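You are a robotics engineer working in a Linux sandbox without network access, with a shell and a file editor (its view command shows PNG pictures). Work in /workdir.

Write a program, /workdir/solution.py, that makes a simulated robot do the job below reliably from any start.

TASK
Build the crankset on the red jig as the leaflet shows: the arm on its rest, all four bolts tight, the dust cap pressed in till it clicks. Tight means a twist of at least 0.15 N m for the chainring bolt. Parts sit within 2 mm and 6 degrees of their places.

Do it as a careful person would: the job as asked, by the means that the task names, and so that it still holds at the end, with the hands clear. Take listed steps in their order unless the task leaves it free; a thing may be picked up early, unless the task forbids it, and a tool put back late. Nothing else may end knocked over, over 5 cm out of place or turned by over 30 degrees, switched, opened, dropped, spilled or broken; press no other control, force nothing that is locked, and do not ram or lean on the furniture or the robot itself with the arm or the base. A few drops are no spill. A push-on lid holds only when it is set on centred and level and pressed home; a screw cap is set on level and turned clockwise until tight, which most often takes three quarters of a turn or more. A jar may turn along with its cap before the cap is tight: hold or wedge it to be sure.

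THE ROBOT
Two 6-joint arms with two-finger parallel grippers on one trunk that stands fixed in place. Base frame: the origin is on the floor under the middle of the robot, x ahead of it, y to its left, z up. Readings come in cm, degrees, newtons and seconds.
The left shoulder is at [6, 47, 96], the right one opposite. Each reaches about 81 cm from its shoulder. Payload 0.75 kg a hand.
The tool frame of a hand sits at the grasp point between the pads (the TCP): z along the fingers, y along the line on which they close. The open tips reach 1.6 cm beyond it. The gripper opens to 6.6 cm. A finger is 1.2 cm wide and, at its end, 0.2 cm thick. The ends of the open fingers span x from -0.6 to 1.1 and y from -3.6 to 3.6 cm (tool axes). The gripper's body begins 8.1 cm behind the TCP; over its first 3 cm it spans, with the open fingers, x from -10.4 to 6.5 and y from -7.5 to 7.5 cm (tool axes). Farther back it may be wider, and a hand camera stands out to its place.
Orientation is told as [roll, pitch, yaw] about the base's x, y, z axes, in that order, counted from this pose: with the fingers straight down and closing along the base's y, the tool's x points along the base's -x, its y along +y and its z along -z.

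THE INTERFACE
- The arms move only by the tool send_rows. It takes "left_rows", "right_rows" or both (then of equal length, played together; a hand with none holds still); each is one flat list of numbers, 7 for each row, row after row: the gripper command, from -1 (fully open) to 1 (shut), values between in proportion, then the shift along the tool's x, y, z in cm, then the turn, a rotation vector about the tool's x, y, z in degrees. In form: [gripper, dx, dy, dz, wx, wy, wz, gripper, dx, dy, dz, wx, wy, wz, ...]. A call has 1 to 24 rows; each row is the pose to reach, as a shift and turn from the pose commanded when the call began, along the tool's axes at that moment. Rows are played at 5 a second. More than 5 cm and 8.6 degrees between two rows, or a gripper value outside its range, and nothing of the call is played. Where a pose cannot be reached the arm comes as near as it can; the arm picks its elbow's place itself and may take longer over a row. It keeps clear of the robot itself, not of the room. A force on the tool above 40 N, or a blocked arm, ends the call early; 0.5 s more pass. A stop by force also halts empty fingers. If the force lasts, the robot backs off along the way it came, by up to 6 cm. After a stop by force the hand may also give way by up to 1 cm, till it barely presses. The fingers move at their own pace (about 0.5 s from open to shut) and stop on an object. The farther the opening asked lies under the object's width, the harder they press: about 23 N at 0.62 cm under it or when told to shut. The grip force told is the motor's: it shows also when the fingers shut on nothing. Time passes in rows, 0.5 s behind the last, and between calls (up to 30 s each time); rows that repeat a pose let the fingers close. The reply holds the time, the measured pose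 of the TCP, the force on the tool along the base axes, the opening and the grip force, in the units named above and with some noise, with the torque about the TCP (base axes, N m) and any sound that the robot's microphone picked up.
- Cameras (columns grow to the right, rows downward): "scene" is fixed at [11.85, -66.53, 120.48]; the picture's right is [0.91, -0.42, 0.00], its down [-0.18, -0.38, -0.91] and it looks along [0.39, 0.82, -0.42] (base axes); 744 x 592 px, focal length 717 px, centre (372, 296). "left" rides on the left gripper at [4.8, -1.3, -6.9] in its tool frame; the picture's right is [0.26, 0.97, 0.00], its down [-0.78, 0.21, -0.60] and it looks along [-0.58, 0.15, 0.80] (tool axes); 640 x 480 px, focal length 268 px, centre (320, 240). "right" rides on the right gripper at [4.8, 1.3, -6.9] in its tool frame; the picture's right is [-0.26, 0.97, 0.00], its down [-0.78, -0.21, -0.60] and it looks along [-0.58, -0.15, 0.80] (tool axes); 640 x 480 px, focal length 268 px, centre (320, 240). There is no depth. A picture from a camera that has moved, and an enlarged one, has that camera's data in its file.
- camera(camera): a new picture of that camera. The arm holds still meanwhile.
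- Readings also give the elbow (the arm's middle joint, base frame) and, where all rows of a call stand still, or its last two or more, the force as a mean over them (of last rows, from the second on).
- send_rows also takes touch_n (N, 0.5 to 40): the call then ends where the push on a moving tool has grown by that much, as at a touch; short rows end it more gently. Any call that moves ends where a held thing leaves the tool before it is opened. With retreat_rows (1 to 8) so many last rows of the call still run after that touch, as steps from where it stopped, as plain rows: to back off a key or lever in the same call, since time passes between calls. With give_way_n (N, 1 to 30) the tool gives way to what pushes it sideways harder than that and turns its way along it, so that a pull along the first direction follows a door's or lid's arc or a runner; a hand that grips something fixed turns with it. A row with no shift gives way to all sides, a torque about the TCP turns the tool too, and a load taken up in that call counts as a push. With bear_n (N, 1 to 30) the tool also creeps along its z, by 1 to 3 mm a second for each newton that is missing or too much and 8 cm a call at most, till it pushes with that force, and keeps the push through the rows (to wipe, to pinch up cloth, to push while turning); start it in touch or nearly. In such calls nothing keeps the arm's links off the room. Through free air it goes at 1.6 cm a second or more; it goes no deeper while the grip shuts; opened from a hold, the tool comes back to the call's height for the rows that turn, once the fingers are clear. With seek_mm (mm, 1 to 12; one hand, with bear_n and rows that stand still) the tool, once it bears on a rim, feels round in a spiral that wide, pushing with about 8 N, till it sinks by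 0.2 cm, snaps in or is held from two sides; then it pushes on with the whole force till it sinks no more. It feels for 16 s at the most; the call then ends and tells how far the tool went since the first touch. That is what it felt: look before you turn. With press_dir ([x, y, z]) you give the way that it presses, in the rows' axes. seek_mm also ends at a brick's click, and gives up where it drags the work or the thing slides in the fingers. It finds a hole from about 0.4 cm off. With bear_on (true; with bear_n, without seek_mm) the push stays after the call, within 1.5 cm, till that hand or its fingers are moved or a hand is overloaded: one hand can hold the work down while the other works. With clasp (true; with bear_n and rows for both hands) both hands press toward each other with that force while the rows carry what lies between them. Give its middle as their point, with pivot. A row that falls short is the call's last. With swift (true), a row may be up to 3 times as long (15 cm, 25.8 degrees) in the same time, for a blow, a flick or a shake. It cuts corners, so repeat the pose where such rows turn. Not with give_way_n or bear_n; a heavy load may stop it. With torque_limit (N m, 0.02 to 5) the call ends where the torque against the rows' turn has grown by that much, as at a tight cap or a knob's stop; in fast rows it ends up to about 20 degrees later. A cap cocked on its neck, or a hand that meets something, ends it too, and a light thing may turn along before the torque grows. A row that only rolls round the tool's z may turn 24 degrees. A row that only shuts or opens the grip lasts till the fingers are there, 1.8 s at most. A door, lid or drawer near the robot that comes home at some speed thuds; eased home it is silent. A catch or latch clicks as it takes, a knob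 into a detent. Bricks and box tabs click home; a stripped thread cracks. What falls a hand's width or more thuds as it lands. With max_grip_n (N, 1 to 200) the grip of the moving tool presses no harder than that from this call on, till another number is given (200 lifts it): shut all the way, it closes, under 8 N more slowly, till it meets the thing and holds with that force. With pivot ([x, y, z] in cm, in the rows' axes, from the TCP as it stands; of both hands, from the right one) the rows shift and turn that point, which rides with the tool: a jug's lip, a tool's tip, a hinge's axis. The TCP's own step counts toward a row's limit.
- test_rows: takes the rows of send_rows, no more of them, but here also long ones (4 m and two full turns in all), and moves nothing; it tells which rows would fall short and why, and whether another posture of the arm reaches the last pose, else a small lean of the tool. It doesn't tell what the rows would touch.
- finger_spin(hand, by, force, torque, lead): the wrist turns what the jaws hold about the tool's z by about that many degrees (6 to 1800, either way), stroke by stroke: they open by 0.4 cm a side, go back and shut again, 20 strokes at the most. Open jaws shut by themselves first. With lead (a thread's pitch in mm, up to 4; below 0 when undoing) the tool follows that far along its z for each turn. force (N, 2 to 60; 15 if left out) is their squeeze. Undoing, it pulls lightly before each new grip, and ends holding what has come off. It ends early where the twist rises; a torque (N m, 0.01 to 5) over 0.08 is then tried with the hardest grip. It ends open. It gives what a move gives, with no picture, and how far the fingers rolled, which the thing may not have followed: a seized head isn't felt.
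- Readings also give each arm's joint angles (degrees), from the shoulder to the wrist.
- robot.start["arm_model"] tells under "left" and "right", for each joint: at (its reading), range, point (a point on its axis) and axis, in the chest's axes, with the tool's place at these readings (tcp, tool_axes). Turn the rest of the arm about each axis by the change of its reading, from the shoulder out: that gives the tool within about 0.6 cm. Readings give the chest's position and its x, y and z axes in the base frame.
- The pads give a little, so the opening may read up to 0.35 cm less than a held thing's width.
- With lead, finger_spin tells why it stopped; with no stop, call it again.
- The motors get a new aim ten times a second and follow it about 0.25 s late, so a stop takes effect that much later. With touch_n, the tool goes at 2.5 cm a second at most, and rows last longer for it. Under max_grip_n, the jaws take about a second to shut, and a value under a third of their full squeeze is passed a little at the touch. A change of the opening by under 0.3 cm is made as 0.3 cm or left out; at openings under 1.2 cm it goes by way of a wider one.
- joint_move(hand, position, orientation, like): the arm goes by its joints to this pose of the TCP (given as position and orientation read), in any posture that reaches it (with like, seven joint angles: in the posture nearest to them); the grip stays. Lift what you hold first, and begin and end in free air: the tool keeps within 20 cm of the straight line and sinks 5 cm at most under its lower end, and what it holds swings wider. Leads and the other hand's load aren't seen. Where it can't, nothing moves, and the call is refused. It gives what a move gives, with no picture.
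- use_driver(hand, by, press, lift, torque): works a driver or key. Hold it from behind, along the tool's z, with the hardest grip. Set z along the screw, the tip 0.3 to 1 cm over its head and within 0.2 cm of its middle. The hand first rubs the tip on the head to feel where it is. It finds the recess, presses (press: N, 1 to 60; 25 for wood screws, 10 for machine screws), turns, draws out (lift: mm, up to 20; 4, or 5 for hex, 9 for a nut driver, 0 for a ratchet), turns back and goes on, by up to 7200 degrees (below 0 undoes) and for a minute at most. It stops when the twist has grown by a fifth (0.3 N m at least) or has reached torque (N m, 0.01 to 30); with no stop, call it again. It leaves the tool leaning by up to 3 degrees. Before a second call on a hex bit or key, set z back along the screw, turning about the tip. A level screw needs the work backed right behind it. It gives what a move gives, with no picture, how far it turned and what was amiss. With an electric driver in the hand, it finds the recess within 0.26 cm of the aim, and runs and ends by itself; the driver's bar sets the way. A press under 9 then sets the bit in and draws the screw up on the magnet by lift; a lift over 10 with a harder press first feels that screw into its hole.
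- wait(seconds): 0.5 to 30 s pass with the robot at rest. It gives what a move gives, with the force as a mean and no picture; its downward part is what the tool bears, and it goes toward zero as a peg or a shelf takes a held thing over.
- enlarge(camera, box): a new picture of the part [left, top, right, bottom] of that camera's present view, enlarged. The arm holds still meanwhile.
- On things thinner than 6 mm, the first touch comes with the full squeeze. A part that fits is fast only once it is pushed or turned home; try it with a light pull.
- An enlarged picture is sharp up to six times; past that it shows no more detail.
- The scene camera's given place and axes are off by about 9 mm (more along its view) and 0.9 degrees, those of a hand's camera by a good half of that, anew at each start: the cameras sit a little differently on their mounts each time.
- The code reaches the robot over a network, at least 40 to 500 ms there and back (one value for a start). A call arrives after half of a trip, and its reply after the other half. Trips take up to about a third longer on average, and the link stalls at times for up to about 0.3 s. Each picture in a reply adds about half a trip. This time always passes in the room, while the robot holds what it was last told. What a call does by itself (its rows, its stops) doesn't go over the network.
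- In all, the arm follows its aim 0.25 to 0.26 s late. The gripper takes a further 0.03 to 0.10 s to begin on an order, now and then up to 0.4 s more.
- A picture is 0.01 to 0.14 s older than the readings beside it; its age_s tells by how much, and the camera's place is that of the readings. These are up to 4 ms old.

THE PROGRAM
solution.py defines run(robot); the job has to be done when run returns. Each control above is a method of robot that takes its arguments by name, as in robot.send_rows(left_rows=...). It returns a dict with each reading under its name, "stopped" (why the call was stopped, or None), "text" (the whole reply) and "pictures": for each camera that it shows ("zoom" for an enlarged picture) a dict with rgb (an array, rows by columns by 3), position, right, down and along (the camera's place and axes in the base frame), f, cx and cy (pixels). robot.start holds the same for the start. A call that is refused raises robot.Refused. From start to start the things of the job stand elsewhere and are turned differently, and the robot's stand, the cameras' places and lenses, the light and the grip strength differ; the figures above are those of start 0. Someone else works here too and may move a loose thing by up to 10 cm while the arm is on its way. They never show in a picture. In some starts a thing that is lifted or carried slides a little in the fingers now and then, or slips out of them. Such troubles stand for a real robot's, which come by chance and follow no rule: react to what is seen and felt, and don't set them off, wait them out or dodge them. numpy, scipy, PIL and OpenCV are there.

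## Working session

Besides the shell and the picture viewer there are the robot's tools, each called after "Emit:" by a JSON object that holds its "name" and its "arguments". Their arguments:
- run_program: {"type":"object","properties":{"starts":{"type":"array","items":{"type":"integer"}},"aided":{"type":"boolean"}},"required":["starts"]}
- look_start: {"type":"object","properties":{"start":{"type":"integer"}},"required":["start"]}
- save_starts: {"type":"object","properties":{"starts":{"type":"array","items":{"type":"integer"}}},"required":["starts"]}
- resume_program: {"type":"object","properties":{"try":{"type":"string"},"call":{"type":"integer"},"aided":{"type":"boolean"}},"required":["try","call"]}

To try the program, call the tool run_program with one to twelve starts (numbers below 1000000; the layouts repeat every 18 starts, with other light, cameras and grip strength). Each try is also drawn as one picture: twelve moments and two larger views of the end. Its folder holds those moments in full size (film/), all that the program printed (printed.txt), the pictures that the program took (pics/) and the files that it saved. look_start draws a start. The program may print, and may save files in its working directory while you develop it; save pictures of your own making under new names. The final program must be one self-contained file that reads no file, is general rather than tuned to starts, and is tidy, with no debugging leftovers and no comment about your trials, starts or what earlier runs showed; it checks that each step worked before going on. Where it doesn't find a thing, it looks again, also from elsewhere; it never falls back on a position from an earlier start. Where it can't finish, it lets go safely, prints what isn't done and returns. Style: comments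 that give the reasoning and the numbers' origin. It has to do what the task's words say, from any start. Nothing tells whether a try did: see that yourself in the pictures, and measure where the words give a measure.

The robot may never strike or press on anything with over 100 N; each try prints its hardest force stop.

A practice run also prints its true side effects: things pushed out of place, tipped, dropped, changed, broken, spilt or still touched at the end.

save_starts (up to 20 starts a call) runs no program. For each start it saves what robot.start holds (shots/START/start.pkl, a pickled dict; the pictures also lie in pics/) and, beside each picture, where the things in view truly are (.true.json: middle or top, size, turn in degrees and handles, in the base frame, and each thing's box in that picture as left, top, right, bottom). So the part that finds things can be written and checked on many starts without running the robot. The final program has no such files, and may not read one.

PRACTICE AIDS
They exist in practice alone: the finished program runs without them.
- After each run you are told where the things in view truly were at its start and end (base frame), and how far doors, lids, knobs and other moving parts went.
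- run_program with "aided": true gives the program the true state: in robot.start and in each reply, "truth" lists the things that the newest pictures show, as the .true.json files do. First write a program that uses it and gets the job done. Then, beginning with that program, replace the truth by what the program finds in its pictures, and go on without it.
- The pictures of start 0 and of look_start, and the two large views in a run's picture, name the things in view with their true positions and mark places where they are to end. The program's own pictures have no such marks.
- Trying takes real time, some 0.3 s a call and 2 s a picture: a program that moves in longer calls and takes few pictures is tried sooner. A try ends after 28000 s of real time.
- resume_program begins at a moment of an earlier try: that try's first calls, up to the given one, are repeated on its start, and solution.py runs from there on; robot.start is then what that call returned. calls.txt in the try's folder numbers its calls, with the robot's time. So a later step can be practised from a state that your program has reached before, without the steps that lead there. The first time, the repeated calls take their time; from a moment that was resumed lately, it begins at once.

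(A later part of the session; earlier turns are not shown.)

```bash
cd /workdir; cat src/d_shapes.py src/e_calib.py src/f_room.py
```

```text
# ---------------------------------------------------------------------------------------------
# The things of the job, with their measured sizes.  A shape gives the edges seen from `eye`.
# ---------------------------------------------------------------------------------------------

TABLE = 74.0
HOLE_ANGLES = (45.0, 135.0, 225.0, 315.0)
HOLES = polar(5.2, np.array(HOLE_ANGLES))  # a 104 mm bolt circle

# Jig: origin on the table amid the four posts, x toward the rest.
PLATE = np.array([(-6.18, -6.18), (18.98, -6.18), (18.98, 6.18), (-6.18, 6.18)])
PLATE_TOP, POST_TOP, POST_RADIUS = 1.16, 4.2, 1.205
POCKET_FLATS = 1.44
REST_X, REST_TOP = 14.5, 6.3
JIG_DRUMS = ([(x, y, POST_RADIUS, PLATE_TOP, POST_TOP) for x, y, _ in HOLES]
             + [(REST_X, 0, POST_RADIUS, PLATE_TOP, REST_TOP)])

# Crank board: origin on the table under its middle, x along the crank's arm, y away from us.
BOARD = np.array([(-16.0, -10.0), (16.0, -10.0), (16.0, 10.0), (-16.0, 10.0)])
BOARD_TOP = 1.7


def hexagon(flats, first_corner=0.0):
    return polar(flats / np.sqrt(3), first_corner + 60 * np.arange(6))


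def finger_edges(width):
    """The three sharp outlines of each finger: its end, its back and its outer front."""
    edges = []
    for s in (1, -1):
        def point(x, out, z):
            return x, s * (width / 2 + out), z
        for a, b, count in ((point(0.78, 0, 1.6), point(-0.15, 0, 1.6), 8),
                            (point(-0.15, 0, 1.6), point(-2.3, 0.594, -4.5), 20),
                            (point(1.68, 1.97, -2.5), point(0.816, 0.244, 1.6), 20)):
            edges.append(segment(*((b, a) if s > 0 else (a, b)), count, 0.8 / count))
    return np.vstack(edges)


def jig_shape(eye):
    edges = [prism(PLATE, 0.2, PLATE_TOP, eye, 22, 0.04), arc((REST_X, 0, REST_TOP), POST_RADIUS, 20)]
    for hole in HOLES:
        edges.append(arc(hole + POST_TOP * UP, POST_RADIUS, 30))
    return unhidden(np.vstack(edges), eye, JIG_DRUMS)


def board_shape(eye):
    return prism(BOARD, 0.25, BOARD_TOP, eye, 36, 0.03)


def about(shape, m):
    """The same shape, told in a frame that lies at m in its own."""
    return lambda eye: moved(inv(m), shape(apply(m, eye)))


NUT_FLATS, FLANGE, NUT_HEIGHT, BARREL = 1.4, 0.3, 1.68, 0.492
SPACER_RADIUS, SPACER_HEIGHT = 0.79, 0.355
BOLT_LENGTH, SHANK_LENGTH, HEAD_RADIUS, SHANK_RADIUS = 1.9, 1.1, 0.65, 0.39
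CAP_RADIUS, CAP_HEIGHT, PLUG_LENGTH = 1.4, 1.3, 0.6
KEY_FLATS, HANDLE_HEIGHT = 0.6, 10.9
HANDLE_BODY = (np.vstack([np.eye(3), -np.eye(3)]), ball(HANDLE_HEIGHT * UP, np.array([4, 0.9, 0.9])))
RING_THICKNESS, SPIDER_THICKNESS, HUB_TOP = 0.3, 0.5, 2.7

# Heights over the table at which the parts sit on the jig.
NUT_SEAT = POST_TOP - FLANGE
NUT_TOP = NUT_SEAT + NUT_HEIGHT
SPACER_SEAT = POST_TOP + RING_THICKNESS
LARGE_RING_SEAT = SPACER_SEAT + SPACER_HEIGHT
CRANK_SEAT = LARGE_RING_SEAT + RING_THICKNESS


def post_shape(eye):
    return np.vstack([arc((0, 0, 0), POST_RADIUS, 48),
                      prism(hexagon(POCKET_FLATS, 30), 0, 0, np.zeros(3), 6, 0.15)])


def barrel_shape(eye, bottom=FLANGE, foot=10):
    """What shows of a sleeve nut above the level `bottom`."""
    return np.vstack([wall(eye, BARREL, bottom, NUT_HEIGHT - 0.15, 7, foot),
                      arc((0, 0, NUT_HEIGHT), 0.437, 28), arc((0, 0, NUT_HEIGHT), 0.372, 24)])


def nut_shape(eye):
    return unhidden(np.vstack([prism(hexagon(NUT_FLATS), 0, FLANGE, eye, 6, 0.15), barrel_shape(eye)]),
                    eye, [(0, 0, BARREL - 0.01, FLANGE, NUT_HEIGHT - 0.12)])


def nut_side_shape(eye):
    far, near = (0, FLANGE) if eye[2] > 0 else (FLANGE, 0)
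    edges = [prism(hexagon(NUT_FLATS), far, near, eye, 5, 0.15), arc((0, 0, 0), 0.372, 16),
             wall(eye, BARREL, FLANGE, NUT_HEIGHT, 16, 0), arc((0, 0, NUT_HEIGHT - 0.06), 0.485, 30)]
    return unhidden(np.vstack(edges), eye, [(0, 0, BARREL - 0.01, FLANGE, NUT_HEIGHT - 0.06),
                                            (0, 0, NUT_FLATS / 2, 0, FLANGE)])


def spacer_shape(eye):
    return np.vstack([arc((0, 0, SPACER_HEIGHT), SPACER_RADIUS, 48),
                      wall(eye, SPACER_RADIUS, 0, SPACER_HEIGHT, 0, 18),
                      arc((0, 0, SPACER_HEIGHT), 0.565, 30)])


def head_shape(eye):
    """A bolt's head: its rounded rim shows as the flat's edge in front, as an outline behind."""
    return np.vstack([facing(-eye, 0.639, 1.86, 24, 85), facing(eye, 0.591, BOLT_LENGTH, 20, 80),
                      wall(eye, HEAD_RADIUS, SHANK_LENGTH, 1.8, 6, 18),
                      arc((0, 0, BOLT_LENGTH), 0.373, 24)])


def recess_shape(eye):
    """The hexagonal recess in a bolt's head, a corner toward x."""
    corners, mouth, floor = hexagon(KEY_FLATS), BOLT_LENGTH - 0.065, BOLT_LENGTH - 0.42
    deep = np.vstack([prism(corners, floor, floor, np.zeros(3), 6, 0.15)]
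                     + [segment(c + floor * UP, c + mouth * UP, 6, 0.15) for c in corners])
    through = deep[:, :3] + (eye - deep[:, :3]) * (mouth - deep[:, 2:3]) / (eye[2] - deep[:, 2:3])
    shows = (through @ polar(1, np.arange(30, 360, 60)).T).max(1) < KEY_FLATS / 2 - 0.01
    return np.vstack([prism(corners, mouth, mouth, np.zeros(3), 6, 0.15), deep[shows]])


def bolt_shape(eye):
    shank = wall(eye, SHANK_RADIUS, 0.13, SHANK_LENGTH, 6, 10)
    return np.vstack([head_shape(eye), unhidden(shank, eye, [(0, 0, HEAD_RADIUS, SHANK_LENGTH, 1.8)])])


def bolt_side_shape(eye):
    edges = [wall(eye, SHANK_RADIUS, 0, SHANK_LENGTH, 12, 0), arc((0, 0, 0), 0.3, 16),
             wall(eye, HEAD_RADIUS, SHANK_LENGTH, BOLT_LENGTH, 10, 0),
             arc((0, 0, SHANK_LENGTH), HEAD_RADIUS, 30), arc((0, 0, BOLT_LENGTH), 0.6, 30)]
    return unhidden(np.vstack(edges), eye, [(0, 0, SHANK_RADIUS - 0.01, 0, SHANK_LENGTH),
                                            (0, 0, HEAD_RADIUS - 0.01, SHANK_LENGTH, BOLT_LENGTH)])


def cap_shape(eye):
    return np.vstack([arc((0, 0, CAP_HEIGHT - 0.15), CAP_RADIUS, 48),
                      wall(eye, CAP_RADIUS, PLUG_LENGTH, CAP_HEIGHT - 0.15, 0, 18),
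                      arc((0, 0, CAP_HEIGHT), CAP_RADIUS - 0.15, 40)])


def key_shape(eye):
    """The hex key: origin at its tip, x along the handle and toward a corner of the shaft."""
    corners = hexagon(KEY_FLATS)
    shows = polar(1, np.arange(30, 360, 60)) @ eye > KEY_FLATS / 2
    shaft = [segment(corners[i], corners[(i + 1) % 6], 5, 0.2) for i in np.flatnonzero(shows)]
    for corner in corners[shows != np.roll(shows, 1)]:
        shaft += [segment(corner, corner + 2 * UP, 14), segment(corner + 2 * UP, corner + 8.6 * UP, 14)]
    shaft = np.vstack(shaft + [wall(eye, 0.68, 8.7, 10, 4, 0)])
    bar = shift(z=HANDLE_HEIGHT) @ turn(1, 90)
    edges = [shaft[~behind(shaft[:, :3], eye, HANDLE_BODY)],
             moved(bar, wall(apply(inv(bar), eye), 0.93, -4.3, 4.3, 14, 0))]
    for end in (-1, 1):  # the outline of a box's end whose edges are rounded by 0.65
        ray = np.array([3.35 * end, 0, HANDLE_HEIGHT]) - eye
        across = np.cross(ray, (end, 0, 0))
        axes = np.array([v / norm(v) for v in (np.cross(across, ray), across)])
        normals = polar(1, np.linspace(-55, 55, 9))[:, :2] @ axes
        points = eye + ray + 0.65 * normals + np.clip(3 * normals, -1, 1) * (0, 0.25, 0.25)
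        edges.append(np.c_[points, np.cross(normals, ray / norm(ray))])
    return np.vstack(edges)


def lobe_shape(eye):
    """The end of one of the spider's arms, in a sleeve nut's frame with x outward."""
    lobe = moved(shift(-5.2, 0, NUT_HEIGHT + 0.07), LOBE_OUTLINE)
    return np.vstack([plate(lobe, lobe[0, 2] - SPIDER_THICKNESS, lobe[0, 2], eye),
                      arc((0, 0, lobe[0, 2]), 0.53, 24), arc((0, 0, NUT_HEIGHT), 0.372, 24)])


def hub_shape(eye):
    return np.vstack([arc((0, 0, HUB_TOP), 1.87, 40), arc((0, 0, HUB_TOP), 1.145, 40)])


def stack_shape(level):
    """The jig with its four nuts, of which all above `level` shows."""
    def shape(eye):
        nuts = [moved(shift(*seat), barrel_shape(eye - seat, level - NUT_SEAT, 0))
                for seat in HOLES + NUT_SEAT * UP]
        return np.vstack(nuts + [jig_shape(eye)[::2]] * (level == POST_TOP))
    return shape


def ring_shape(teeth, inner, pitch, tip):
    """A chainring: origin in the middle of its underside, holes at 45 degrees to the axes."""
    outline = []
    for hole, a in zip(HOLES, HOLE_ANGLES):
        outline += [arc(hole, 0.545, 14, 360, 0), arc(hole, 0.93, 10, a + 105, a + 255),
                    arc((0, 0, 0), inner, 14, a + 76, a + 14)]
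    for a in np.arange(teeth) * 360 / teeth:
        outline += [arc(polar(pitch, a), 0.408, 3, a + 255, a + 105),
                    arc((0, 0, 0), tip, 1, a, a + 360 / teeth)]
    outline = np.vstack(outline)
    return lambda eye: plate(outline, 0, RING_THICKNESS, eye)


LOBE_OUTLINE = np.vstack([segment((2.75, -1.34, 0), (5.33, -1.01, 0), 8),
                          arc((5.2, 0, 0), 1.016, 12, -80, 80),
                          segment((5.33, 1.01, 0), (2.75, 1.34, 0), 8)])
SPIDER_OUTLINE = np.vstack([moved(turn(2, a), LOBE_OUTLINE) for a in HOLE_ANGLES])
SPIDER_HOLES = np.vstack([arc(hole + SPIDER_THICKNESS * UP, 0.53, 16) for hole in HOLES])
ARM_OUTLINE = np.vstack([segment((2, -1.79, 0), (17, -1.14, 0), 26, 0.02),
                         arc((17, 0, 0), 1.14, 10, -85, 85),
                         segment((17, 1.14, 0), (2, 1.79, 0), 26, 0.02)])
ARM_BODY = ([(0, 0, 1), (0, 0, -1), (-1, 0, 0), (1, 0, 0), (0.04, 1, 0), (0.04, -1, 0)],
            [(0, 0, 2.6), (0, 0, 1.1), (0, 0, 0), (18, 0, 0), (0, 1.9, 0), (0, -1.9, 0)])


def crank_shape(eye):
    """The crank: origin amid the spider's underside, x along the arm."""
    spider = np.vstack([plate(SPIDER_OUTLINE, 0.02, SPIDER_THICKNESS, eye), SPIDER_HOLES])
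    spider = unhidden(spider[~behind(spider[:, :3], eye, ARM_BODY, 0.1)], eye,
                      [(0, 0, 2.0, 0.6, HUB_TOP)])
    return np.vstack([spider, plate(ARM_OUTLINE, 1.23, 2.57, eye), arc((17, 0, 2.57), 0.77, 12),
                      arc((0, 0, HUB_TOP), 1.87, 24), arc((0, 0, HUB_TOP), 1.145, 24)])


# ---------------------------------------------------------------------------------------------
# How each kind of part is taken.  Grasps are tabled by heading (in the part's frame) and lean.
# ---------------------------------------------------------------------------------------------

HEADING_STEP = 10
HEADINGS = np.arange(0, 360, HEADING_STEP)
LEANS = np.arange(0, 56, 5)


def grasp_at(point, heading, lean):
    """The fingers astride `point`, their lowest corners level with it.

    A finger's end runs from x = -0.15 to 0.8.  Leaning, the part goes toward the lower corner.
    """
    sine = np.sin(np.radians(lean))
    drop = (0.475 - 0.4 * abs(sine)) * abs(sine)
    return shift(*(point + drop * UP)) @ tool_axes(heading, lean) @ shift(-0.32 - 0.4 * sine, 0, -1.6)


class Kind:
    """width: between the pads.  period: the turn that leaves it the same.  blocks: its bulk.
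    grip(heading): where the fingers' ends go and which way the hand leans (1 or -1), or None."""

    def __init__(self, name, shape, width, period, blocks, grip):
        self.name, self.shape, self.width, self.period = name, shape, width, period
        self.blocks = np.array(blocks, float)
        self.round = period == HEADING_STEP
        x, _, _, half, _, radius, _, top = self.blocks[0]
        self.middle, self.size = np.array([x, 0, top / 2]), np.hypot(half + radius, top / 2)
        self.small = self.size < 3
        self.depth_tolerance = 0.07 if top < 1 else 0.14
        self.upright, self.forms = self, [self]
        self.grasps = np.tile(np.eye(4), (len(HEADINGS), len(LEANS), 1, 1))
        self.taken = np.array([grip(heading) is not None for heading in HEADINGS])
        for i in np.flatnonzero(self.taken):
            point, way = grip(HEADINGS[i])
            self.grasps[i] = [grasp_at(np.array(point), HEADINGS[i], way * lean) for lean in LEANS]

    def may_lie(self, shape, tilt, height, grip, slant):
        """Add the form in which it lies on its side, its foot toward x and `height` up.

        The hand comes from the top end's side, `grip` from the foot, camera down or camera up.
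        Let go with less than `slant`, the part rocks onto its foot.
        """
        lie = shift(self.middle[2], 0, height) @ turn(1, -tilt) @ turn(2, 30)
        point = (self.middle[2] - grip, 0, 0.12)
        form = Kind(self.name, about(shape, inv(lie)), self.width, 360,
                    [(0, 0, 0, 0.25, 0, 0.75, 0, 1.4)], {0: (point, 1), 180: (point, -1)}.get)
        form.upright, form.slants = self, np.linspace(0, slant, 4)
        form.stood = np.array([shift(z=0.012 * s) @ turn(1, -s) @ turn(2, 30) @ inv(lie)
                               for s in form.slants])
        self.forms.append(form)


def pillar(x, y, radius, bottom, top):
    """A block is (x, y, yaw, half length, half width, corner radius, bottom, top)."""
    return x, y, 0, 0, 0, radius, bottom, top


def rim_grip(radius):
    """A ring is pinched across its rim, midway between two lobes."""
    return lambda h: (polar(radius, h + 90, -0.15), 1) if h % 90 == 0 else None


NUT = Kind("sleeve nut", nut_shape, 2 * BARREL, 60, [pillar(0, 0, 0.8, 0, NUT_HEIGHT)],
           lambda h: ((0, 0, 0.55), 1))
SPACER = Kind("spacer", spacer_shape, 2 * SPACER_RADIUS, HEADING_STEP,
              [pillar(0, 0, SPACER_RADIUS, 0, SPACER_HEIGHT + 0.2)], lambda h: ((0, 0, 0.0), 1))
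BOLT = Kind("bolt", bolt_shape, 2 * HEAD_RADIUS, HEADING_STEP,
            [pillar(0, 0, HEAD_RADIUS, 0, BOLT_LENGTH)], lambda h: ((0, 0, 1.3), 1))
CAP = Kind("dust cap", cap_shape, 2 * CAP_RADIUS, HEADING_STEP,
           [pillar(0, 0, CAP_RADIUS, 0, CAP_HEIGHT)], lambda h: ((0, 0, 0.68), 1))
SMALL_RING = Kind("small chainring", ring_shape(32, 5.5, 6.45, 6.74), 0.95, 90,
                  [pillar(0, 0, 6.74, 0, RING_THICKNESS)], rim_grip(6.05))
LARGE_RING = Kind("large chainring", ring_shape(40, 6.8, 8.06, 8.35), 1.26, 90,
                  [pillar(0, 0, 8.35, 0, RING_THICKNESS)], rim_grip(7.5))
CRANK = Kind("crank", crank_shape, 3.4, 360,
             [(8.5, 0, 0, 8.5, 0, 1.7, 0, HUB_TOP), (0, 0, 45, 5.2, 0, 1.1, 0, SPIDER_THICKNESS),
              (0, 0, 135, 5.2, 0, 1.1, 0, SPIDER_THICKNESS)],
             lambda h: ((4.5, 0, 1.15), 1) if h % 180 == 0 else None)
KEY = Kind("hex key", key_shape, 1.8, 180,
           [(0, 0, 0, 3.1, 0, 0.9, 10, 11.8), pillar(0, 0, 0.35, 0, 10)], lambda h: None)
NUT.may_lie(nut_side_shape, 99, 0.74, 1.1, 24)
BOLT.may_lie(bolt_side_shape, 90, 0.58, 1.6, 6)
# ---------------------------------------------------------------------------------------------
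# Calibration.  The hand lies some degrees from where it is read, and its camera sits loosely.
# The fingers' outlines give the camera's seat; a few views of a fixed slab give the joints' zeros.
# ---------------------------------------------------------------------------------------------

OFFSET_SPREAD = np.array([0.15, 0.15, 0.15, 3.0, 3.0, 3.0])
MOUNT_SPREAD = np.array([0.45, 0.45, 0.45, 0.35, 0.35, 0.35])
TABLE_GREEN = np.array([0.93, 1.0, 0.915])  # of the square-rooted picture, in white light


def tints(view):
    """Red against green and green against blue, free of brightness."""
    r, g, b = cv2.split(view.image * view.arm.gains)
    total = r + g + b + 0.15
    return (r - g) / total, (g - b) / total


def balance_colours(view):
    """Take the camera's colour cast out: the greenest sixth of a view from above is the table."""
    pixels = view.image[(finger_cover(view) == 0) & (view.image.max(2) > 0.35)][::7]
    green = pixels[:, 1] ** 2 / (pixels[:, 0] ** 1.6 * pixels[:, 2] ** 0.4 + 1e-3)
    table = np.median(pixels[green > np.percentile(green, 84)], 0)
    view.arm.gains = (TABLE_GREEN * table[1] / table).astype(np.float32)


def redness(view):
    warm, yellow = tints(view)
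    return np.clip(np.minimum(warm - 0.055, 0.45 * warm - yellow) * 40, -1, 1)


def woodness(view):
    warm, yellow = tints(view)
    return np.clip(np.minimum.reduce([warm - 0.005, yellow - 0.04, yellow - 0.6 * warm]) * 60, -1, 1)


def is_green(view):
    warm, yellow = tints(view)
    return ((warm < -0.008) & (yellow > 0.005)).astype(np.uint8)


def is_orange(view):
    warm, yellow = tints(view)
    return (warm > 0.075) & (yellow > 0.065)


def finger_cover(view):
    """1 where a finger (with a margin) hides the room."""
    cover = np.zeros(view.rgb.shape[:2], np.uint8)
    for s in (1, -1):
        corners = [(x, s * (view.width / 2 + out), z) for z, xs, outs in
                   ((1.7, (-0.25, 0.9), (-0.08, 0.35)), (-4.5, (-2.5, 2.3), (0.45, 3.4)))
                   for x in xs for out in outs]
        u = view.project(apply(inv(view.arm.mount), corners)).clip(-20000, 20000)
        cv2.fillConvexPoly(cover, cv2.convexHull(u.astype(np.int32)), 1)
    return cover


def seat_camera(view):
    """Set the camera's place on the hand from the black fingers' outlines; give their edge points."""
    light = view.image.max(2)
    dark = np.clip((np.percentile(light, 15) * 1.55 - light) * 15, -1, 1).astype(np.float32)
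    maps = [cv2.GaussianBlur(dark, (0, 0), blur) for blur in (10, 5, 2)]
    edges, nominal = finger_edges(view.width), inv(nominal_mount(view.arm.side))
    _, n = view.trace(nominal, edges)

    def score(steps, stage):
        m, k = nominal @ from_steps(steps), int(3 * stage)
        u = view.project(edges[:, :3] @ m[:, :3, :3].transpose(0, 2, 1) + m[:, None, :3, 3])
        gap = n * (10, 6, 3)[k]
        return (sample(maps[k], u - gap) - sample(maps[k], u + gap)).mean(1)

    steps = climb(score, (0.45, 0.45, 0.45, 0.2, 0.2, 0.2), 600, 7)
    for reach in (6, 4, 2, 2):
        u, n = view.trace(nominal @ from_steps(steps), edges)
        found, ok = view.nearest_edges(u, n, reach, light)

        def misses(s):
            u = view.project(apply(nominal @ from_steps(s), edges[ok, :3]))
            return np.r_[((u - found[ok]) * n[ok]).sum(1) / max(0.4, reach / 5), s / MOUNT_SPREAD]

        steps = least_squares(misses, steps, loss="cauchy").x
    view.arm.mount = inv(nominal @ from_steps(steps))
    return view, edges[ok, :3], found[ok], n[ok]


def slab_guess(view, colour, corners, top):
    """Rough pose of a slab from the largest patch of its colour; its long side runs along y."""
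    patch = ((colour(view) > 0) & (finger_cover(view) == 0)).astype(np.uint8)
    patch = cv2.morphologyEx(patch, cv2.MORPH_OPEN, np.ones((7, 7), np.uint8))
    count, labels, stats, _ = cv2.connectedComponentsWithStats(patch)
    best = None
    for i in np.flatnonzero(stats[1:, cv2.CC_STAT_AREA] > 500) + 1:
        points = view.on_level(np.argwhere(labels == i)[::5, ::-1], TABLE + top)
        points = points[norm(points - view.camera[:3, 3], axis=1) < 60]
        if len(points) > 100 and (best is None or len(points) > len(best)):
            best = points
    if best is None:
        return None
    middle = np.percentile(best, (2, 98), 0).mean(0)
    return flat(middle[0], middle[1], TABLE, -90) @ shift(-corners[:, 0].mean())


def find_slab(view, colour, shape, corners, top, guess, spread, sway):
    """Match a slab's colour along its rim, then fit its edges.  The camera may sway by `sway`."""
    inside = (colour(view) * (1 - finger_cover(view))).astype(np.float32)
    maps = [cv2.GaussianBlur(inside, (0, 0), blur) for blur in (7, 3, 1.5)]
    rim = prism(corners, top, top, corners.mean(0), 14, 0.03)
    outward = np.cross(rim[:, 3:], UP)
    wrist = shift(*wrist_of(view.tool))
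    spreads = np.array([spread, spread, 0.1 + 0.1 * sway, 1.5 * spread, sway, sway, sway])

    def poses(s):
        zero = np.zeros((len(s), 3))
        return (wrist @ from_steps(np.c_[zero, s[:, 4:]]) @ inv(wrist) @ guess
                @ from_steps(np.c_[s[:, :3], zero[:, :2], s[:, 3]]))

    def score(s, stage):
        k, m = int(3 * stage), inv(view.camera) @ poses(s)
        gap = outward * (1.2, 0.7, 0.4)[k]
        points = np.vstack([rim[:, :3] - gap, rim[:, :3] + gap, rim[:, :3] + gap - top * UP])
        u = view.project(points @ m[:, :3, :3].transpose(0, 2, 1) + m[:, None, :3, 3])
        v = sample(maps[k], u, cv2.BORDER_CONSTANT).reshape(len(s), 3, -1)
        return (v[:, 0] - np.minimum(v[:, 1], v[:, 2])).mean(1) - 0.004 * ((s / spreads) ** 2).sum(1)

    pose = poses(climb(score, spreads, 700, 9)[None])[0]
    loose = np.array([0.3, 0.3, 0.3, 0.8, 0.8, 0.8]) * min(1, 0.3 + sway)
    return find(view, shape, pose, loose, 4 * loose, 700)


def calibrate(arm, fingers, fits, pose):
    """Joint zeros, camera seat and the slab's level pose that explain all the edge points."""
    nominal = nominal_mount(arm.side)
    start = np.r_[arm.offsets, to_steps(inv(nominal) @ arm.mount), pose[:3, 3], yaw_of(pose)]

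    def misses(x, sigma):
        mount, slab = nominal @ from_steps(x[6:12]), flat(*x[12:])
        arm.set_offsets(x[:6])
        view, points, found, n = fingers
        out = [((view.project(apply(inv(mount), points)) - found) * n).sum(1) / 0.5]
        for view, points, found, n in (f.sights[0] for f in fits):
            m = inv(view.tool @ mount) @ slab
            out.append(((view.project(apply(m, points)) - found) * n).sum(1) / sigma)
        # The robust loss must not discount the priors, so each is given in many small shares.
        priors = np.r_[x[:6] / OFFSET_SPREAD, x[6:12] / MOUNT_SPREAD, (x[14] - TABLE) / 0.3]
        return np.concatenate(out + [np.tile(priors / 3, 40)])

    for sigma in (20, 3, 0.7):
        start = least_squares(misses, start, loss="cauchy", args=(sigma,), max_nfev=25).x
    arm.mount = nominal @ from_steps(start[6:12])
    left = misses(start, 1.0)[len(fingers[1]):]
    parts = np.split(left, np.cumsum([len(f.sights[0][1]) for f in fits]))[:-1]
    return flat(*start[12:]), [float(np.median(np.abs(p))) for p in parts]


# ---------------------------------------------------------------------------------------------
# Keeping clear.  The room is a list of upright blocks, the hand a list of balls.
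# ---------------------------------------------------------------------------------------------

TABLE_BLOCK = np.array([(50, 0, 0, 80, 120, 0, 0, TABLE)], float)
# Each group begins with its slab.  The leaflet stands behind the jig, leaning back.
JIG_BLOCKS = np.array([(6.4, 0, 0, 12.6, 6.2, 0, 0, PLATE_TOP), (0, 27, 0, 22, 8, 0, 0, 22)]
                      + [pillar(*d) for d in JIG_DRUMS])

# The ring board: origin midway between the rings, which lie on two rails.
RING_STAND, RING_SPACING = 2.9, 18.4
RING_BOARD_BLOCKS = np.array([(-0.7, 0, 0, 18.5, 10, 0, 0, BOARD_TOP), (-0.7, 0, 0, 17, 5.5, 0, 0, 2.55)])

# The places on the crank board.  The hex key stands in a holder, its handle across the board;
# it counts as a wall, since the hand comes down from above.
CRANK_STAND = shift(-10.45, 4.6, 2.5)
SPACER_PEGS = [shift(x, -3.6, 2.7) for x in (-2.1, 1.9, 5.9, 9.9)]
BOLT_CUPS = [shift(x, y, 2.0) for x in (-14.1, -10.1) for y in (-7.8, -3.6)]
KEY_STAND, HOLDER_DEPTH = flat(13.5, 5.5, BOARD_TOP, 90), 4.3
BOARD_BLOCKS = np.array([(0, 0, 0, 16, 10, 0, 0, BOARD_TOP), pillar(13.5, 5.5, 1.3, 0, 6.0),
                         (13.5, 5.5, 90, 3.2, 0, 1.1, 0, 13.6),
                         pillar(-10.45, 4.6, 1.6, 0, 2.5), pillar(4.0, 4.6, 1.2, 0, 3.7)]
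                        + [pillar(*p[:2, 3], 0.65, 0, 2.65) for p in SPACER_PEGS]
                        + [pillar(*p[:2, 3], 1.0, 0, 3.1) for p in BOLT_CUPS])

# Balls (x, y, z, radius) in the tool frame, with some margin except at the fingers' ends.
# A finger's y counts from its inner face.
FINGER_BALLS = np.array([(0.1, 0.15, 1.25, 0.3), (0.55, 0.15, 1.25, 0.3), (0.0, 0.4, 0.5, 0.5),
                         (0.65, 0.4, 0.5, 0.5), (0.2, 0.7, -0.6, 1.0), (0.0, 1.3, -2.3, 1.7),
                         (-0.3, 1.8, -4.5, 2.4)])
BODY_BALLS = np.array([(-0.8, y, -7.9, 2.9) for y in (-6.5, -3.3, 0, 3.3, 6.5)]
                      + [(5.3, y, -7.7, 2.0) for y in (-1.4, 1.4)]
                      + [(-8.3, 0, -10.3, 3.6), (-1, 0, -12, 3.8), (0, 0, -16, 3.8), (0, 0, -20, 4)])


def hand_balls(opening):
    finger = FINGER_BALLS + (0, opening / 2, 0, 0)
    return np.vstack([finger, finger * (1, -1, 1, 1), BODY_BALLS])


def placed(pose, blocks):
    """The blocks of a thing that stands at this pose."""
    middles = apply(pose, np.c_[blocks[:, :2], np.zeros(len(blocks))])
    return np.c_[middles[:, :2], blocks[:, 2] + yaw_of(pose), blocks[:, 3:6],
                 blocks[:, 6:] + middles[:, 2:]]


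def corners_of(block):
    """Points that span a block."""
    x, y, yaw, half_x, half_y, radius, bottom, top = block
    rim = polar(1, np.arange(22.5, 360, 45))
    rim = 1.08 * radius * rim + np.sign(rim) * (half_x, half_y, 0)
    return np.vstack([apply(flat(x, y, z, yaw), rim) for z in (bottom, top)])


def within(block, points):
    """Which points lie over or under a block."""
    at = from_steps(np.pad(np.reshape(points, (-1, 3))[:, :2], ((0, 0), (0, 4))))
    return clearance([(*block[:6], -1, 1)], np.zeros((1, 4)), at) < 0


def underside(blocks):
    """Points (as balls) on the lower rims of a thing's blocks."""
    points = [apply(flat(x, y, bottom, yaw), polar(radius, np.arange(0, 360, 45)) + (along, 0, 0))
              for x, y, yaw, half, _, radius, bottom, _ in blocks
              for along in np.linspace(-half, half, int(half) + 1)]
    return np.pad(np.vstack(points), ((0, 0), (0, 1)))


def clearance(blocks, balls, poses):
    """The least gap between the blocks and the balls, for each pose of the balls' frame."""
    poses = np.asarray(poses, np.float32)
    p = balls[:, :3].astype(np.float32) @ np.swapaxes(poses[..., :3, :3], -1, -2)
    p += poses[..., None, :3, 3]
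    least = np.full(p.shape[:-1], np.inf, np.float32)
    low, high = p.reshape(-1, 3).min(0), p.reshape(-1, 3).max(0)
    for x, y, yaw, half_x, half_y, radius, bottom, top in blocks:
        if norm(np.clip((x, y), low[:2], high[:2]) - (x, y)) > half_x + half_y + radius + 7:
            continue  # too far off to matter
        local = np.abs((p[..., :2] - (x, y)) @ turn(2, yaw)[:2, :2]) - (half_x, half_y)
        side = norm(local.clip(0), axis=-1) + local.max(-1).clip(None, 0) - radius
        height = np.maximum(p[..., 2] - top, bottom - p[..., 2])
        gap = np.hypot(side.clip(0), height.clip(0)) + np.maximum(side, height).clip(None, 0)
        least = np.minimum(least, gap)
    return (least - balls[:, 3]).min(-1)
```

```bash
cd /workdir; cat src/g_arm.py src/h_survey.py
```

```text
# ---------------------------------------------------------------------------------------------
# Moving.  Each soft joint stops short of its command by an angle that depends on the way it
# last ran (friction), so commands lead the wanted angle by that much; the leads are learned.
# ---------------------------------------------------------------------------------------------

FULL_STRETCH = 60.3  # of 60.6 from shoulder to wrist
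PLAY = np.array([0.16, 0.96, 0.5, 0.15, 0.18, 0.18])  # half the friction band of each joint
STILL = np.array([0.02, 0.02, 0.03, 0.05, 0.04, 0.1])  # smaller steps are not worth making
FINE_JOINTS = [1, 3, 4, 5]
STIFFNESS = np.array([43, 265, 227, 10.4, 37, 10.4])  # N m a radian, measured under load
TIP = np.array([0.32, 0.0, 1.6])  # midway between the fingers' ends, in the tool frame


class Mishap(Exception):
    """A step went wrong and may be tried again."""


class Unreachable(Mishap):
    """A step cannot be done from where things are."""


class Arm(Model):
    def __init__(self, robot, side):
        super().__init__(side)
        self.robot = robot
        self.bias, self.opening, self.learned = np.zeros(3), 6.6, np.zeros(6)
        self.heard_click = False
        self.bend = 1  # the wrist is bent down; -1 while it is bent up, for the hex key
        self.table_rise = 0.0  # how much higher than thought this arm has felt the table
        self.take(robot.start)
        self.aim = self.reading
        self.load = self.held = None  # the part in the fingers, and its pose in the tool frame

    def take(self, reply):
        self.reply = reply
        self.heard_click |= any(word in str(reply.get("heard")) for word in ("click", "snap"))
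        self.reading = read_pose(reply, self.side)
        self.width = reply[self.side + "_width"]
        self.q = backward(self.shoulder, shift(*self.bias) @ self.reading)

    @property
    def tool(self):
        return self.true_pose(self.q)

    def strain(self, tools):
        """How awkward each pose is; infinite where it, or 3 cm over it, is out of reach.

        A nearly straight arm or wrist is close to a singularity, where it moves inexactly.
        """
        _, _, elbow, roll, pitch, spin = np.moveaxis(self.joints_for(tools), -1, 0)
        pitch = pitch * self.bend
        out = wrist_of(tools) - self.base
        stretch = np.maximum(norm(out, axis=-1), norm(out + 3 * UP, axis=-1))
        cost = (((stretch - 54).clip(0) / 3) ** 2 + ((32 - pitch).clip(0) / 10) ** 2
                + (roll / 70) ** 2 + (spin / 110) ** 2)
        return np.where((stretch < FULL_STRETCH - 0.2) & (pitch > 13) & (pitch < 120) & (elbow < 168)
                        & (np.abs(roll) < 85) & (np.abs(spin) < 160), cost, np.inf)

    def bearing(self, point):
        return np.degrees(np.arctan2(point[1] - self.base[1], point[0] - self.base[0]))

    def slack(self, q):
        """The command under which each joint rests amid its friction band: weight pulls it down."""
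        reach = norm((wrist_of(forward(self.shoulder, q)) - self.shoulder)[:2])
        return q + self.learned + np.array([0, -0.025 * reach, -0.5, 0, 0.08, 0])

    def view_from(self, picture):
        """A picture's data tell the hand's pose without the readings' small steady error."""
        view = View(self, picture)
        error = forward(self.shoulder, view.q)[:3, 3] - self.reading[:3, 3] - self.bias
        self.bias = self.bias + (0.15 if self.bias.any() else 1) * error.clip(-0.1, 0.1)
        self.q = view.q
        return view

    def look(self):
        view = self.view_from(self.robot.camera(camera=self.side)["pictures"][self.side])
        self.lens = view.f, view.centre
        return view

    def zoom(self, points, most=6.0):
        """An enlarged picture that just holds these points."""
        f, centre = self.lens
        p = apply(inv(self.tool @ self.mount), np.reshape(points, (-1, 3)))
        u = centre + f * p[:, :2] / np.maximum(p[:, 2:], 1.0)
        size = np.array([640, 480])
        half = size * np.clip((np.ptp(u, axis=0) / size).max(), 1 / most, 1) / 2
        middle = np.clip((u.min(0) + u.max(0)) / 2, half, size - half)
        box = [int(round(x)) for x in (*(middle - half), *(middle + half))]
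        return self.view_from(self.robot.enlarge(camera=self.side, box=box)["pictures"]["zoom"])

    def anchor(self, tool=None):
        """Rows count from a command that is never told; an absolute move makes it known."""
        q = self.slack(self.q if tool is None else self.joints_for(tool))
        aim, mirror = forward(self.shoulder, q), 1 if self.side == "right" else -1
        like = np.insert(q * (mirror, 1, 1, mirror, 1, mirror), 2, 0)  # as the readings count them
        angles = Rotation.from_matrix((aim @ FINGERS_DOWN)[:3, :3]).as_euler("xyz", degrees=True)
        try:
            self.take(self.robot.joint_move(hand=self.side, position=aim[:3, 3].tolist(),
                                            orientation=angles.tolist(), like=like.tolist()))
        except self.robot.Refused as refusal:
            dbg("REFUSED", refusal)  # DEV
            return  # the command as reckoned stays good to some millimetres
        self.aim = aim

    def send(self, aims, openings=None, **options):
        """Play commanded poses, one to a row or more if it is long, in as few calls as can be."""
        rows, longest = [(self.aim, self.opening)], 3 if options.get("swift") else 1
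        for aim, opening in zip(aims, openings or [self.opening] * len(aims)):
            last, step = rows[-1][0], to_steps(inv(rows[-1][0]) @ aim)
            most = 23.5 if norm(step[:5]) < 1e-6 else 8.5  # a mere roll may be faster
            count = int(max(norm(step[:3]) / 4.9, norm(step[3:]) / most) / longest) + 1
            rows += [(last @ from_steps(step * (i + 1) / count), opening) for i in range(count)]
        for first in range(1, len(rows), 24):
            part = rows[first:first + 24]
            numbers = [[np.clip(1 - opening / 3.3, -1, 1), *to_steps(inv(self.aim) @ pose)]
                       for pose, opening in part]
            self.take(self.robot.send_rows(**{self.side + "_rows": np.ravel(numbers).tolist()},
                                           **options))
            self.aim, self.opening = part[-1]
            if self.reply["stopped"]:
                self.aim = forward(self.shoulder, self.slack(self.q))  # it stays where it is
                raise Mishap(f"the {self.side} arm stopped: {self.reply['stopped']}")

    def between(self, start, end, pace):
        """Poses from start to end, `pace` cm or 2.4 times as many degrees apart at most."""
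        move = end[:3, 3] - start[:3, 3]
        spin = to_steps(inv(start) @ end)[3:]
        count = max(norm(move) / pace, norm(spin) / min(7.4, 2.4 * pace))
        # The last steps are short, so that the lagging arm cuts no corner and does not overshoot.
        times = np.arange(1, np.ceil(count) + 1) / max(np.ceil(count), 1) if count > 1 else [1.0]
        if norm(move) > 1.5 and pace > 1:
            times = np.r_[times[:-1], 1 - 0.4 / len(times), 1 - 0.12 / len(times), 1]
        poses = [shift(*(t * move)) @ start @ from_steps(np.r_[0, 0, 0, t * spin]) for t in times]
        for i, pose in enumerate(poses):
            out = wrist_of(pose) - self.base
            poses[i] = shift(*(out * min(0, FULL_STRETCH / norm(out) - 1))) @ pose
        return poses

    def route(self, targets, pace, start=None):
        poses, here = [], self.tool if start is None else start
        for target in targets:
            qa, qb = self.joints_for(here), self.joints_for(target)
            if abs(qa[5] - qb[5]) > 140:  # the short way round might pass the wrist's stop
                middle = self.true_pose((qa + qb) / 2)
                middle[:3, 3] = (here[:3, 3] + target[:3, 3]) / 2
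                poses, here = poses + self.between(here, middle, pace), middle
            poses, here = poses + self.between(here, target, pace), target
        return poses

    def commands(self, poses):
        """Commands that lead each joint by its friction, and the way in which each ran last."""
        aims, turning_point, way = [], self.q.copy(), np.zeros(6)
        for pose in poses:
            q = self.joints_for(pose)
            step = q - turning_point
            runs = (np.abs(step) > STILL) | (step * way > 0)
            way = np.where(runs, np.sign(step), way)
            turning_point = np.where(runs, q, turning_point)
            aims.append(forward(self.shoulder, self.slack(q) + way * PLAY))
        return aims, way

    def go(self, *targets, pace=3.6, opening=None, free=True):
        """Straight lines through the targets.  In free air, what is missed is learned."""
        before, poses = self.q, self.route(targets, pace)
        aims, way = self.commands(poses)
        self.opening = self.opening if opening is None else opening
        self.send(aims)
        if free:
            wanted = self.joints_for(poses[-1])
            ran = (way != 0) & (np.abs(wanted - before) > 0.3)
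            self.learned = self.learned + 0.3 * ran * np.clip(wanted - self.q, -1.5, 1.5)
            self.robot.notes.append(("go", self.side, before, wanted, self.q, way, backward(self.shoulder, self.aim), self.reply["time"], self.load and self.load.kind.name))  # DEV

    def travel(self, blocks, *targets, opening=None):
        """Up, over and down to the first target, just high enough for the hand and its load."""
        balls = hand_balls(max(self.width, opening or 0))
        if self.load:
            bulk = underside(self.load.kind.blocks)
            balls = np.vstack([balls, np.c_[apply(self.held, bulk[:, :3]), bulk[:, 3]]])
        ends = self.tool, targets[0]
        margin = min(1.5, clearance(blocks, balls, ends).max())
        for level in TABLE + np.arange(2, 24, 1.5):
            corners = [raised(end, level - end[2, 3]) if end[2, 3] < level else end for end in ends]
            crossing = corners[:1] + self.route(corners[1:], 1.5, corners[0])
            if clearance(blocks, balls, crossing).min() >= margin:
                break
        # The arm trails its command and cuts corners, so it goes a little higher on a long way.
        extra = min(1.5, 0.15 * norm(ends[0][:2, 3] - ends[1][:2, 3]))
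        corners = [raised(end, level + extra - end[2, 3]) for end in ends if end[2, 3] < level + extra]
        self.go(*corners, *targets, opening=opening)

    def fine_step(self, point, miss):
        """Joint steps that shift `point` (tool frame) and turn the heading by `miss`.

        The waist and the elbow stay put: their long levers make their steps too coarse.
        """
        tool, slopes, step = self.tool, [], np.zeros(6)
        for joint in FINE_JOINTS:
            other = self.true_pose(self.q + 0.01 * np.eye(6)[joint])
            slopes.append(self.miss(other, point, tool) / 0.01)
        step[FINE_JOINTS] = np.linalg.solve(np.array(slopes).T, miss)
        return step

    def miss(self, target, point, tool=None):
        """The shift of `point` and the turn about the upright that lead to the target."""
        tool = self.tool if tool is None else tool
        return np.r_[apply(target, point) - apply(tool, point), to_steps(target @ inv(tool))[5]]

    def settle(self, target, tolerance):
        """Trim the fingers' ends onto a target; tolerance: (sideways, upright)."""
        tapper, miss = Tapper(self, target, TIP), self.miss(target, TIP)
        for _ in range(4):
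            if norm(miss[:2]) < tolerance[0] and abs(miss[2]) < tolerance[1]:
                break
            miss = tapper.tap(0.2, 0.0)
            tapper.deepen(-0.7 * miss[2])
        return miss

    def grip(self, opening, **options):
        self.opening = opening
        self.send([self.aim], **options)

    def roll(self, angle, **options):
        """Turn the last joint alone, clockwise seen from behind."""
        self.send([self.aim @ turn(2, angle * share) for share in (1 / 3, 2 / 3, 1)], **options)

    def relax(self):
        """Stop pressing: command each joint to where it is."""
        self.send([forward(self.shoulder, self.slack(self.q))])

    def bear_down(self, force):
        """Push straight down with the fingers' ends, then let up.

        Each joint is bent by just its share of the force; a command that merely lay deeper would
        push sideways as well.  A friction of up to 8 N fades while the push lasts.
        """
        q, tip = self.q, apply(self.tool, TIP)
        levers = np.array([(tip - apply(self.true_pose(q + step), TIP))[2]
                           for step in 0.01 * np.eye(6)]) / np.radians(0.01) / 100
        bend = np.degrees(force * levers / STIFFNESS) + PLAY * np.clip(levers / 0.05, -1, 1)
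        self.send([forward(self.shoulder, self.slack(q) + share * bend)
                   for share in (0.2, 0.4, 0.55, 0.7, 0.85, 1, 1, 1, 1, 1, 0.6, 0.3, 0)])

    def viewpoint(self, blocks, point, distance, swing=0.0, lean=0.0):
        """A pose that points at `point`, as near as may be to this distance, swing and lean."""
        wishes = [(distance + back, swing + aside, more) for back in (0, 3, 7, 12)
                  for aside in range(-45, 46, 15) for more in LEANS]
        poses = np.array([reach_to(point, self.bearing(point) + s, k, d) for d, s, k in wishes])
        cost = 0.3 * self.strain(poses) + (((wishes - np.array([distance, swing, lean]))
                                            / (3, 25, 15)) ** 2).sum(1)
        cost[clearance(blocks, hand_balls(self.opening), poses) < 1.2] = np.inf
        if not np.isfinite(cost.min()):
            raise Unreachable(f"the {self.side} hand cannot look there")
        return poses[np.argmin(cost)]


def reach_to(point, heading, lean, back=0.0):
    """The tool pose with the fingers' ends at `point`, or `back` short of it."""
    return shift(*point) @ tool_axes(heading, lean) @ shift(*(-TIP - back * UP))


def raised(pose, height):
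    return shift(0, 0, height) @ pose


class Tapper:
    """Sets a held part down again and again.  Each move lands some 0.5 mm off at random, more
    than most fits allow, so the mean miss is trimmed away and a lucky tap goes in."""

    def __init__(self, arm, target, point):
        self.arm, self.point, self.target, self.count = arm, point, target, 0
        self.command = arm.slack(arm.q + arm.fine_step(point, arm.miss(target, point)))
        self.down = arm.fine_step(point, [0, 0, -1, 0])
        self.last = arm.slack(arm.q)

    def aim_at(self, target):
        self.command = self.command + self.arm.fine_step(
            self.point, self.arm.miss(target, self.point, self.target))
        self.target = target

    def level(self, depth, way, command=None):
        command = self.command if command is None else command
        return command + depth * self.down + way * PLAY[1] * np.eye(6)[1]

    def deepen(self, depth):
        self.command = self.command + depth * self.down

    def play(self, commands):
        self.arm.send([forward(self.arm.shoulder, c) for c in commands])
        return self.arm.miss(self.target, self.point)

    def land(self):
        """Come down onto a surface near the target, with some 3 N, and let up at once.

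        The last of the way is the shoulder's alone, so that a stopped hand does not creep.
        """
        sink = np.degrees(1 / norm((self.target[:3, 3] - self.arm.base)[:2])) * np.eye(6)[1]
        rows = [self.level(-0.4, 1) + depth * sink for depth in (0, 0.3, 0.55, 0.8, 0.8)]
        return self.play([self.level(-0.8, 1)] + rows + [self.level(-0.4, 0) + 0.4 * sink])

    def tap(self, lift, press):
        """Up by `lift`, over, and down till `press` under the target; gives what is missing."""
        rows = [self.level(-lift, -1, self.last)] * (self.count > 0) + [self.level(-lift, -1)]
        miss = self.play(rows + [self.level(depth, 1) for depth in (-lift / 2, min(press, 0.05), press)])
        self.last, self.count = self.command, self.count + 1
        gain = max(0.35, 0.9 / self.count)
        self.command = self.command + self.arm.fine_step(self.point, miss * (gain, gain, 0, gain))
        dbg("     tap", turn(2, -self.arm.q[0])[:3, :3] @ miss[:3] * 10, miss[3])  # DEV
        return miss


# ---------------------------------------------------------------------------------------------
# Finding the jig, the boards and the parts.
# ---------------------------------------------------------------------------------------------

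# Views for calibration, in the slab's frame: (point, distance, swing, lean).  They turn each
# wrist joint well both ways.
JIG_SIGHTS = (((5, 0, 1), 16, 0, 8), ((1, 0, 4), 7, 45, 0), ((1, 0, 4), 7, -45, 0),
              ((0, 0, 4), 6, 0, 25))
BOARD_SIGHTS = (((0, 0, 2), 22, -25, 10), ((-9, -3, 2), 12, 20, 0), ((6, -5, 2), 14, -45, 0),
                ((-4, -4, 2), 13, -20, 28))
TABLE_GRID = np.stack(np.meshgrid(np.arange(15.0, 85), np.arange(-65.0, 75), TABLE), -1)[:, :, 0]
GOOD_SHARE = 0.5  # a part in plain view shows 0.7 to 0.95 of its edges, anything else under 0.4


def specks(view, blocks):
    """Pixels of small things on the table or the boards, the most striking first.

    On a top view of the picture, a small thing has edges in all directions, unlike a board's rim
    or a shadow; the weaker direction is its score.  What the blocks hide is left out.
    """
    hidden = finger_cover(view)
    for points in map(corners_of, blocks):
        if apply(inv(view.camera), points)[:, 2].min() > 1:
            outline = cv2.convexHull(view.pixels(points).clip(-9999, 9999).astype(np.int32))
            cv2.fillConvexPoly(hidden, outline, 1)
    eye, line = view.camera[:3, 3], np.arange(-36, 36, 0.15)
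    grid = np.stack(np.meshgrid(line + eye[0], line + eye[1], TABLE + 1), -1)[:, :, 0]
    u = view.pixels(grid)
    clear = 1 - cv2.dilate(hidden, np.ones((5, 5), np.uint8)).astype(np.float32)
    seen = ((sample(clear, u, cv2.BORDER_CONSTANT) > 0.99) & ((grid - eye) @ view.camera[:3, 2] > 3)
            & (norm(grid - eye, axis=-1) < 1.8 * (eye[2] - TABLE))).astype(np.float32)
    top = sample(view.image, u)
    top /= cv2.GaussianBlur(top.mean(2) + 0.05, (0, 0), 10)[..., None]
    gx, gy = (cv2.Sobel(top, -1, *k, scale=1 / 8) * cv2.erode(seen, None)[..., None]
              for k in ((1, 0), (0, 1)))
    xx, xy, yy = (cv2.GaussianBlur(a.sum(2), (0, 0), 3.5) for a in (gx * gx, gx * gy, gy * gy))
    score = np.sqrt(np.maximum((xx + yy) / 2 - np.hypot((xx - yy) / 2, xy), 0))
    score += 0.2 * cv2.GaussianBlur(sample(is_orange(view).astype(np.float32), u) * seen, (0, 0), 6)
    peaks = (score == cv2.dilate(score, np.ones((15, 15), np.uint8))) & (seen > 0) & (score > 0.04)
    return u[peaks][np.argsort(-score[peaks])]


def match(view, kind, guess, radius):
    """The best fit of a part that lies about level within `radius` of a guess, turned any way."""
    if kind.small:
        yaws, spread = np.arange(0, kind.period, 20), (0.08, 0.08, 0.07, 0.1, 0.1, 8)
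    else:
        yaws, spread = np.arange(0, kind.period, 4), (0.2, 0.2, 0.2, 0.5, 1.5, 2)
    spread = np.array(spread) * (1, 1, 1, 1, 1, 0.001 if kind.round else 1)
    poses = scan(view, kind.shape, guess, radius, yaws, 5 if kind.period == 360 else 3)
    return max((find(view, kind.shape, pose, spread) for pose in poses), key=lambda f: f.share)


class Part:
    def __init__(self, kind, pose):
        self.kind, self.pose, self.lost = kind, pose, False


class Finder:
    """The two arms, and what is known of the room."""

    def __init__(self, robot):
        self.robot = robot
        self.left, self.right = self.arms = Arm(robot, "left"), Arm(robot, "right")
        self.slabs, self.fixtures, self.parts = TABLE_BLOCK, np.zeros((0, 8)), []
        self.bare = np.zeros(TABLE_GRID.shape[:2], np.uint8)

    def furnish(self, pose, blocks):
        self.slabs = np.vstack([self.slabs, placed(pose, blocks[:1])])
        self.fixtures = np.vstack([self.fixtures, placed(pose, blocks[1:])])

    def things(self, without=None):
        """The blocks of all that stands on the slabs, but for parts in hand and one more."""
        skip = (without, self.left.load, self.right.load)
        return np.vstack([self.fixtures] + [placed(p.pose, p.kind.blocks) for p in self.parts
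                                            if p not in skip and not p.lost])

    def room(self, without=None):
        return np.vstack([self.slabs, self.things(without)])

    def ground(self, point):
        return max(slab[7] for slab in self.slabs if within(slab, point)[0] or slab[7] == TABLE)

    def park(self, arm):
        """Fold an arm away before its own shoulder, out of the other's reach."""
        home = reach_to(np.array([29.0, 1.06 * arm.shoulder[1], TABLE + 22]), 0, 0)
        if norm(arm.tool[:3, 3] - home[:3, 3]) > 3:
            arm.travel(self.room(), home)

    def use(self, arm):
        self.park(self.right if arm is self.left else self.left)

    def look_from(self, arm, point, distance, swing=0.0):
        """The camera sees a wide band across the point that the fingers aim at, 14 cm deep."""
        self.use(arm)
        arm.opening = 6.6
        arm.travel(self.room(), arm.viewpoint(self.room(), point, distance, swing))
        return arm.look()

    def learn_arm(self, arm, colour, shape, corners, top, blocks, sights):
        """Calibrate an arm on a slab, and enter that slab; gives its pose."""
        view = arm.view_from(self.robot.start["pictures"][arm.side])
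        arm.lens = view.f, view.centre
        fingers = seat_camera(view)
        balance_colours(view)
        for station in (None, (38, 0.3), (38, 0.7), (38, 0.0), (48, 0.4)):
            arm.set_offsets(np.zeros(6))
            if station:
                view = self.look_from(arm, (station[0], station[1] * arm.shoulder[1], TABLE), 28)
            pose, fits = slab_guess(view, colour, corners, top), []
            if pose is None:
                continue
            for sight, loose in zip((None,) + sights, [(4, 2.5), (1.5, 1)] + [(0.5, 0.4)] * 3):
                if sight:
                    room = np.vstack([self.room(), placed(pose, blocks)])
                    arm.travel(room, arm.viewpoint(room, apply(pose, sight[0]), *sight[1:]))
                    view = arm.look()
                fits.append(find_slab(view, colour, shape, corners, top, pose, *loose))
                if fits[-1].share < 0.15:
                    break
                pose, misses = calibrate(arm, fingers, fits, pose)
            else:
                dbg(arm.side, arm.offsets, pose[:3, 3], round(yaw_of(pose), 1), np.array(misses), np.array([f.share for f in fits]))  # DEV
                if np.median(misses) < 1.0:  # pixels
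                    arm.set_level(TABLE - pose[2, 3])
                    pose = flat(*pose[:2, 3], TABLE, yaw_of(pose))
                    self.furnish(pose, blocks)
                    return pose
        raise Mishap(f"the {arm.side} hand's camera finds no board to go by")

    def sight(self, arm, part, radius):
        """Fit a part that is within `radius` of where it is thought to be."""
        kind, guess = part.kind, part.pose
        if kind.small:
            view = arm.zoom(ball(apply(guess, kind.middle), kind.size + radius))
            found = match(view, kind, guess, radius)
        else:
            view = arm.look()
            found = find(view, kind.shape, guess, (radius / 2, radius / 2, 0.15, 0.5, 1.5, 3 * radius),
                         count=900)
        show("sight", view, (kind.shape, found.pose))  # DEV
        dbg("  sight", kind.name, found.share, to_steps(inv(guess) @ found.pose))  # DEV
        return found

    def map_table(self, view):
        green = sample(is_green(view) & (1 - finger_cover(view)), view.pixels(TABLE_GRID),
                       cv2.BORDER_CONSTANT)
        self.bare |= green & (norm(TABLE_GRID - view.camera[:3, 3], axis=-1) < 50)

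    def small_parts(self, view, kinds, zone):
        """Enlarge the specks of a view that lie in a zone; yields the new parts of these kinds."""
        pixels = specks(view, self.things())
        for pixel in pixels[within(zone, view.on_level(pixels, TABLE + 1))][:7]:
            # The speck may lie on any slab that its ray meets.
            places = [(*view.on_level(pixel, z + 0.6)[:2], z) for z in np.unique(self.slabs[:, 7])]
            places = [p for p in places if abs(self.ground(p) - p[2]) < 0.01] or places
            if clearance(self.things(), np.array([(0, 0, 0.6, 0)]), shift(*places[0])) < 0.3:
                continue
            zoom = view.arm.zoom(np.vstack([ball(p + 0.6 * UP, 2.3) for p in places]))
            found, form = max(((match(zoom, form, shift(*p), 1.0), form) for p in places
                               for kind in kinds for form in kind.forms), key=lambda x: x[0].share)
            show("speck", zoom, (form.shape, found.pose))  # DEV
            dbg("  speck", form.name, form is form.upright, found.share, found.seen, found.pose[:3, 3])  # DEV
            if found.share > GOOD_SHARE and found.seen > 50:
                x, y, z = found.pose[:3, 3]
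                level = min(places, key=lambda p: abs(p[2] - z))[2]
                yield Part(form, flat(x, y, level, yaw_of(found.pose)))

    def large_part(self, view, kind, guess, radius):
        """A ring or the crank near a guess: on its stand, or else on a board or the table."""
        for z in (guess[2, 3], TABLE + BOARD_TOP, TABLE):
            found = match(view, kind, raised(guess, z - guess[2, 3]), radius)
            show("large", view, (kind.shape, found.pose))  # DEV
            dbg("  large", kind.name, found.share, found.seen, found.pose[:3, 3], yaw_of(found.pose))  # DEV
            if found.share > GOOD_SHARE and found.seen > 100:
                return Part(kind, found.pose)
        return None

    def search(self, part, radius=13.0):
        """Look for a part from ever other sides, about where it last was."""
        kind, last = part.kind.upright, apply(part.pose, part.kind.middle) * (1, 1, 0) + TABLE * UP
        arms = sorted(self.arms, key=lambda arm: norm(last - arm.base))
        for back, swing in ((2, 0), (-7, 0), (11, 0), (2, 45), (2, -45)):
            for arm in [arm for arm in arms if norm(last - arm.base) < 80]:
                try:
                    view = self.look_from(arm, last - polar(back, arm.bearing(last) + swing), 18, swing)
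                except Unreachable:
                    continue
                if kind.small:
                    found = next(self.small_parts(view, [kind], pillar(*last[:2], radius, 0, 0)), None)
                else:
                    found = self.large_part(view, kind, part.pose, radius)
                if found:
                    part.kind, part.pose, part.lost = found.kind, found.pose, False
                    return
        raise Unreachable(f"the {kind.name} is nowhere to be seen")
```

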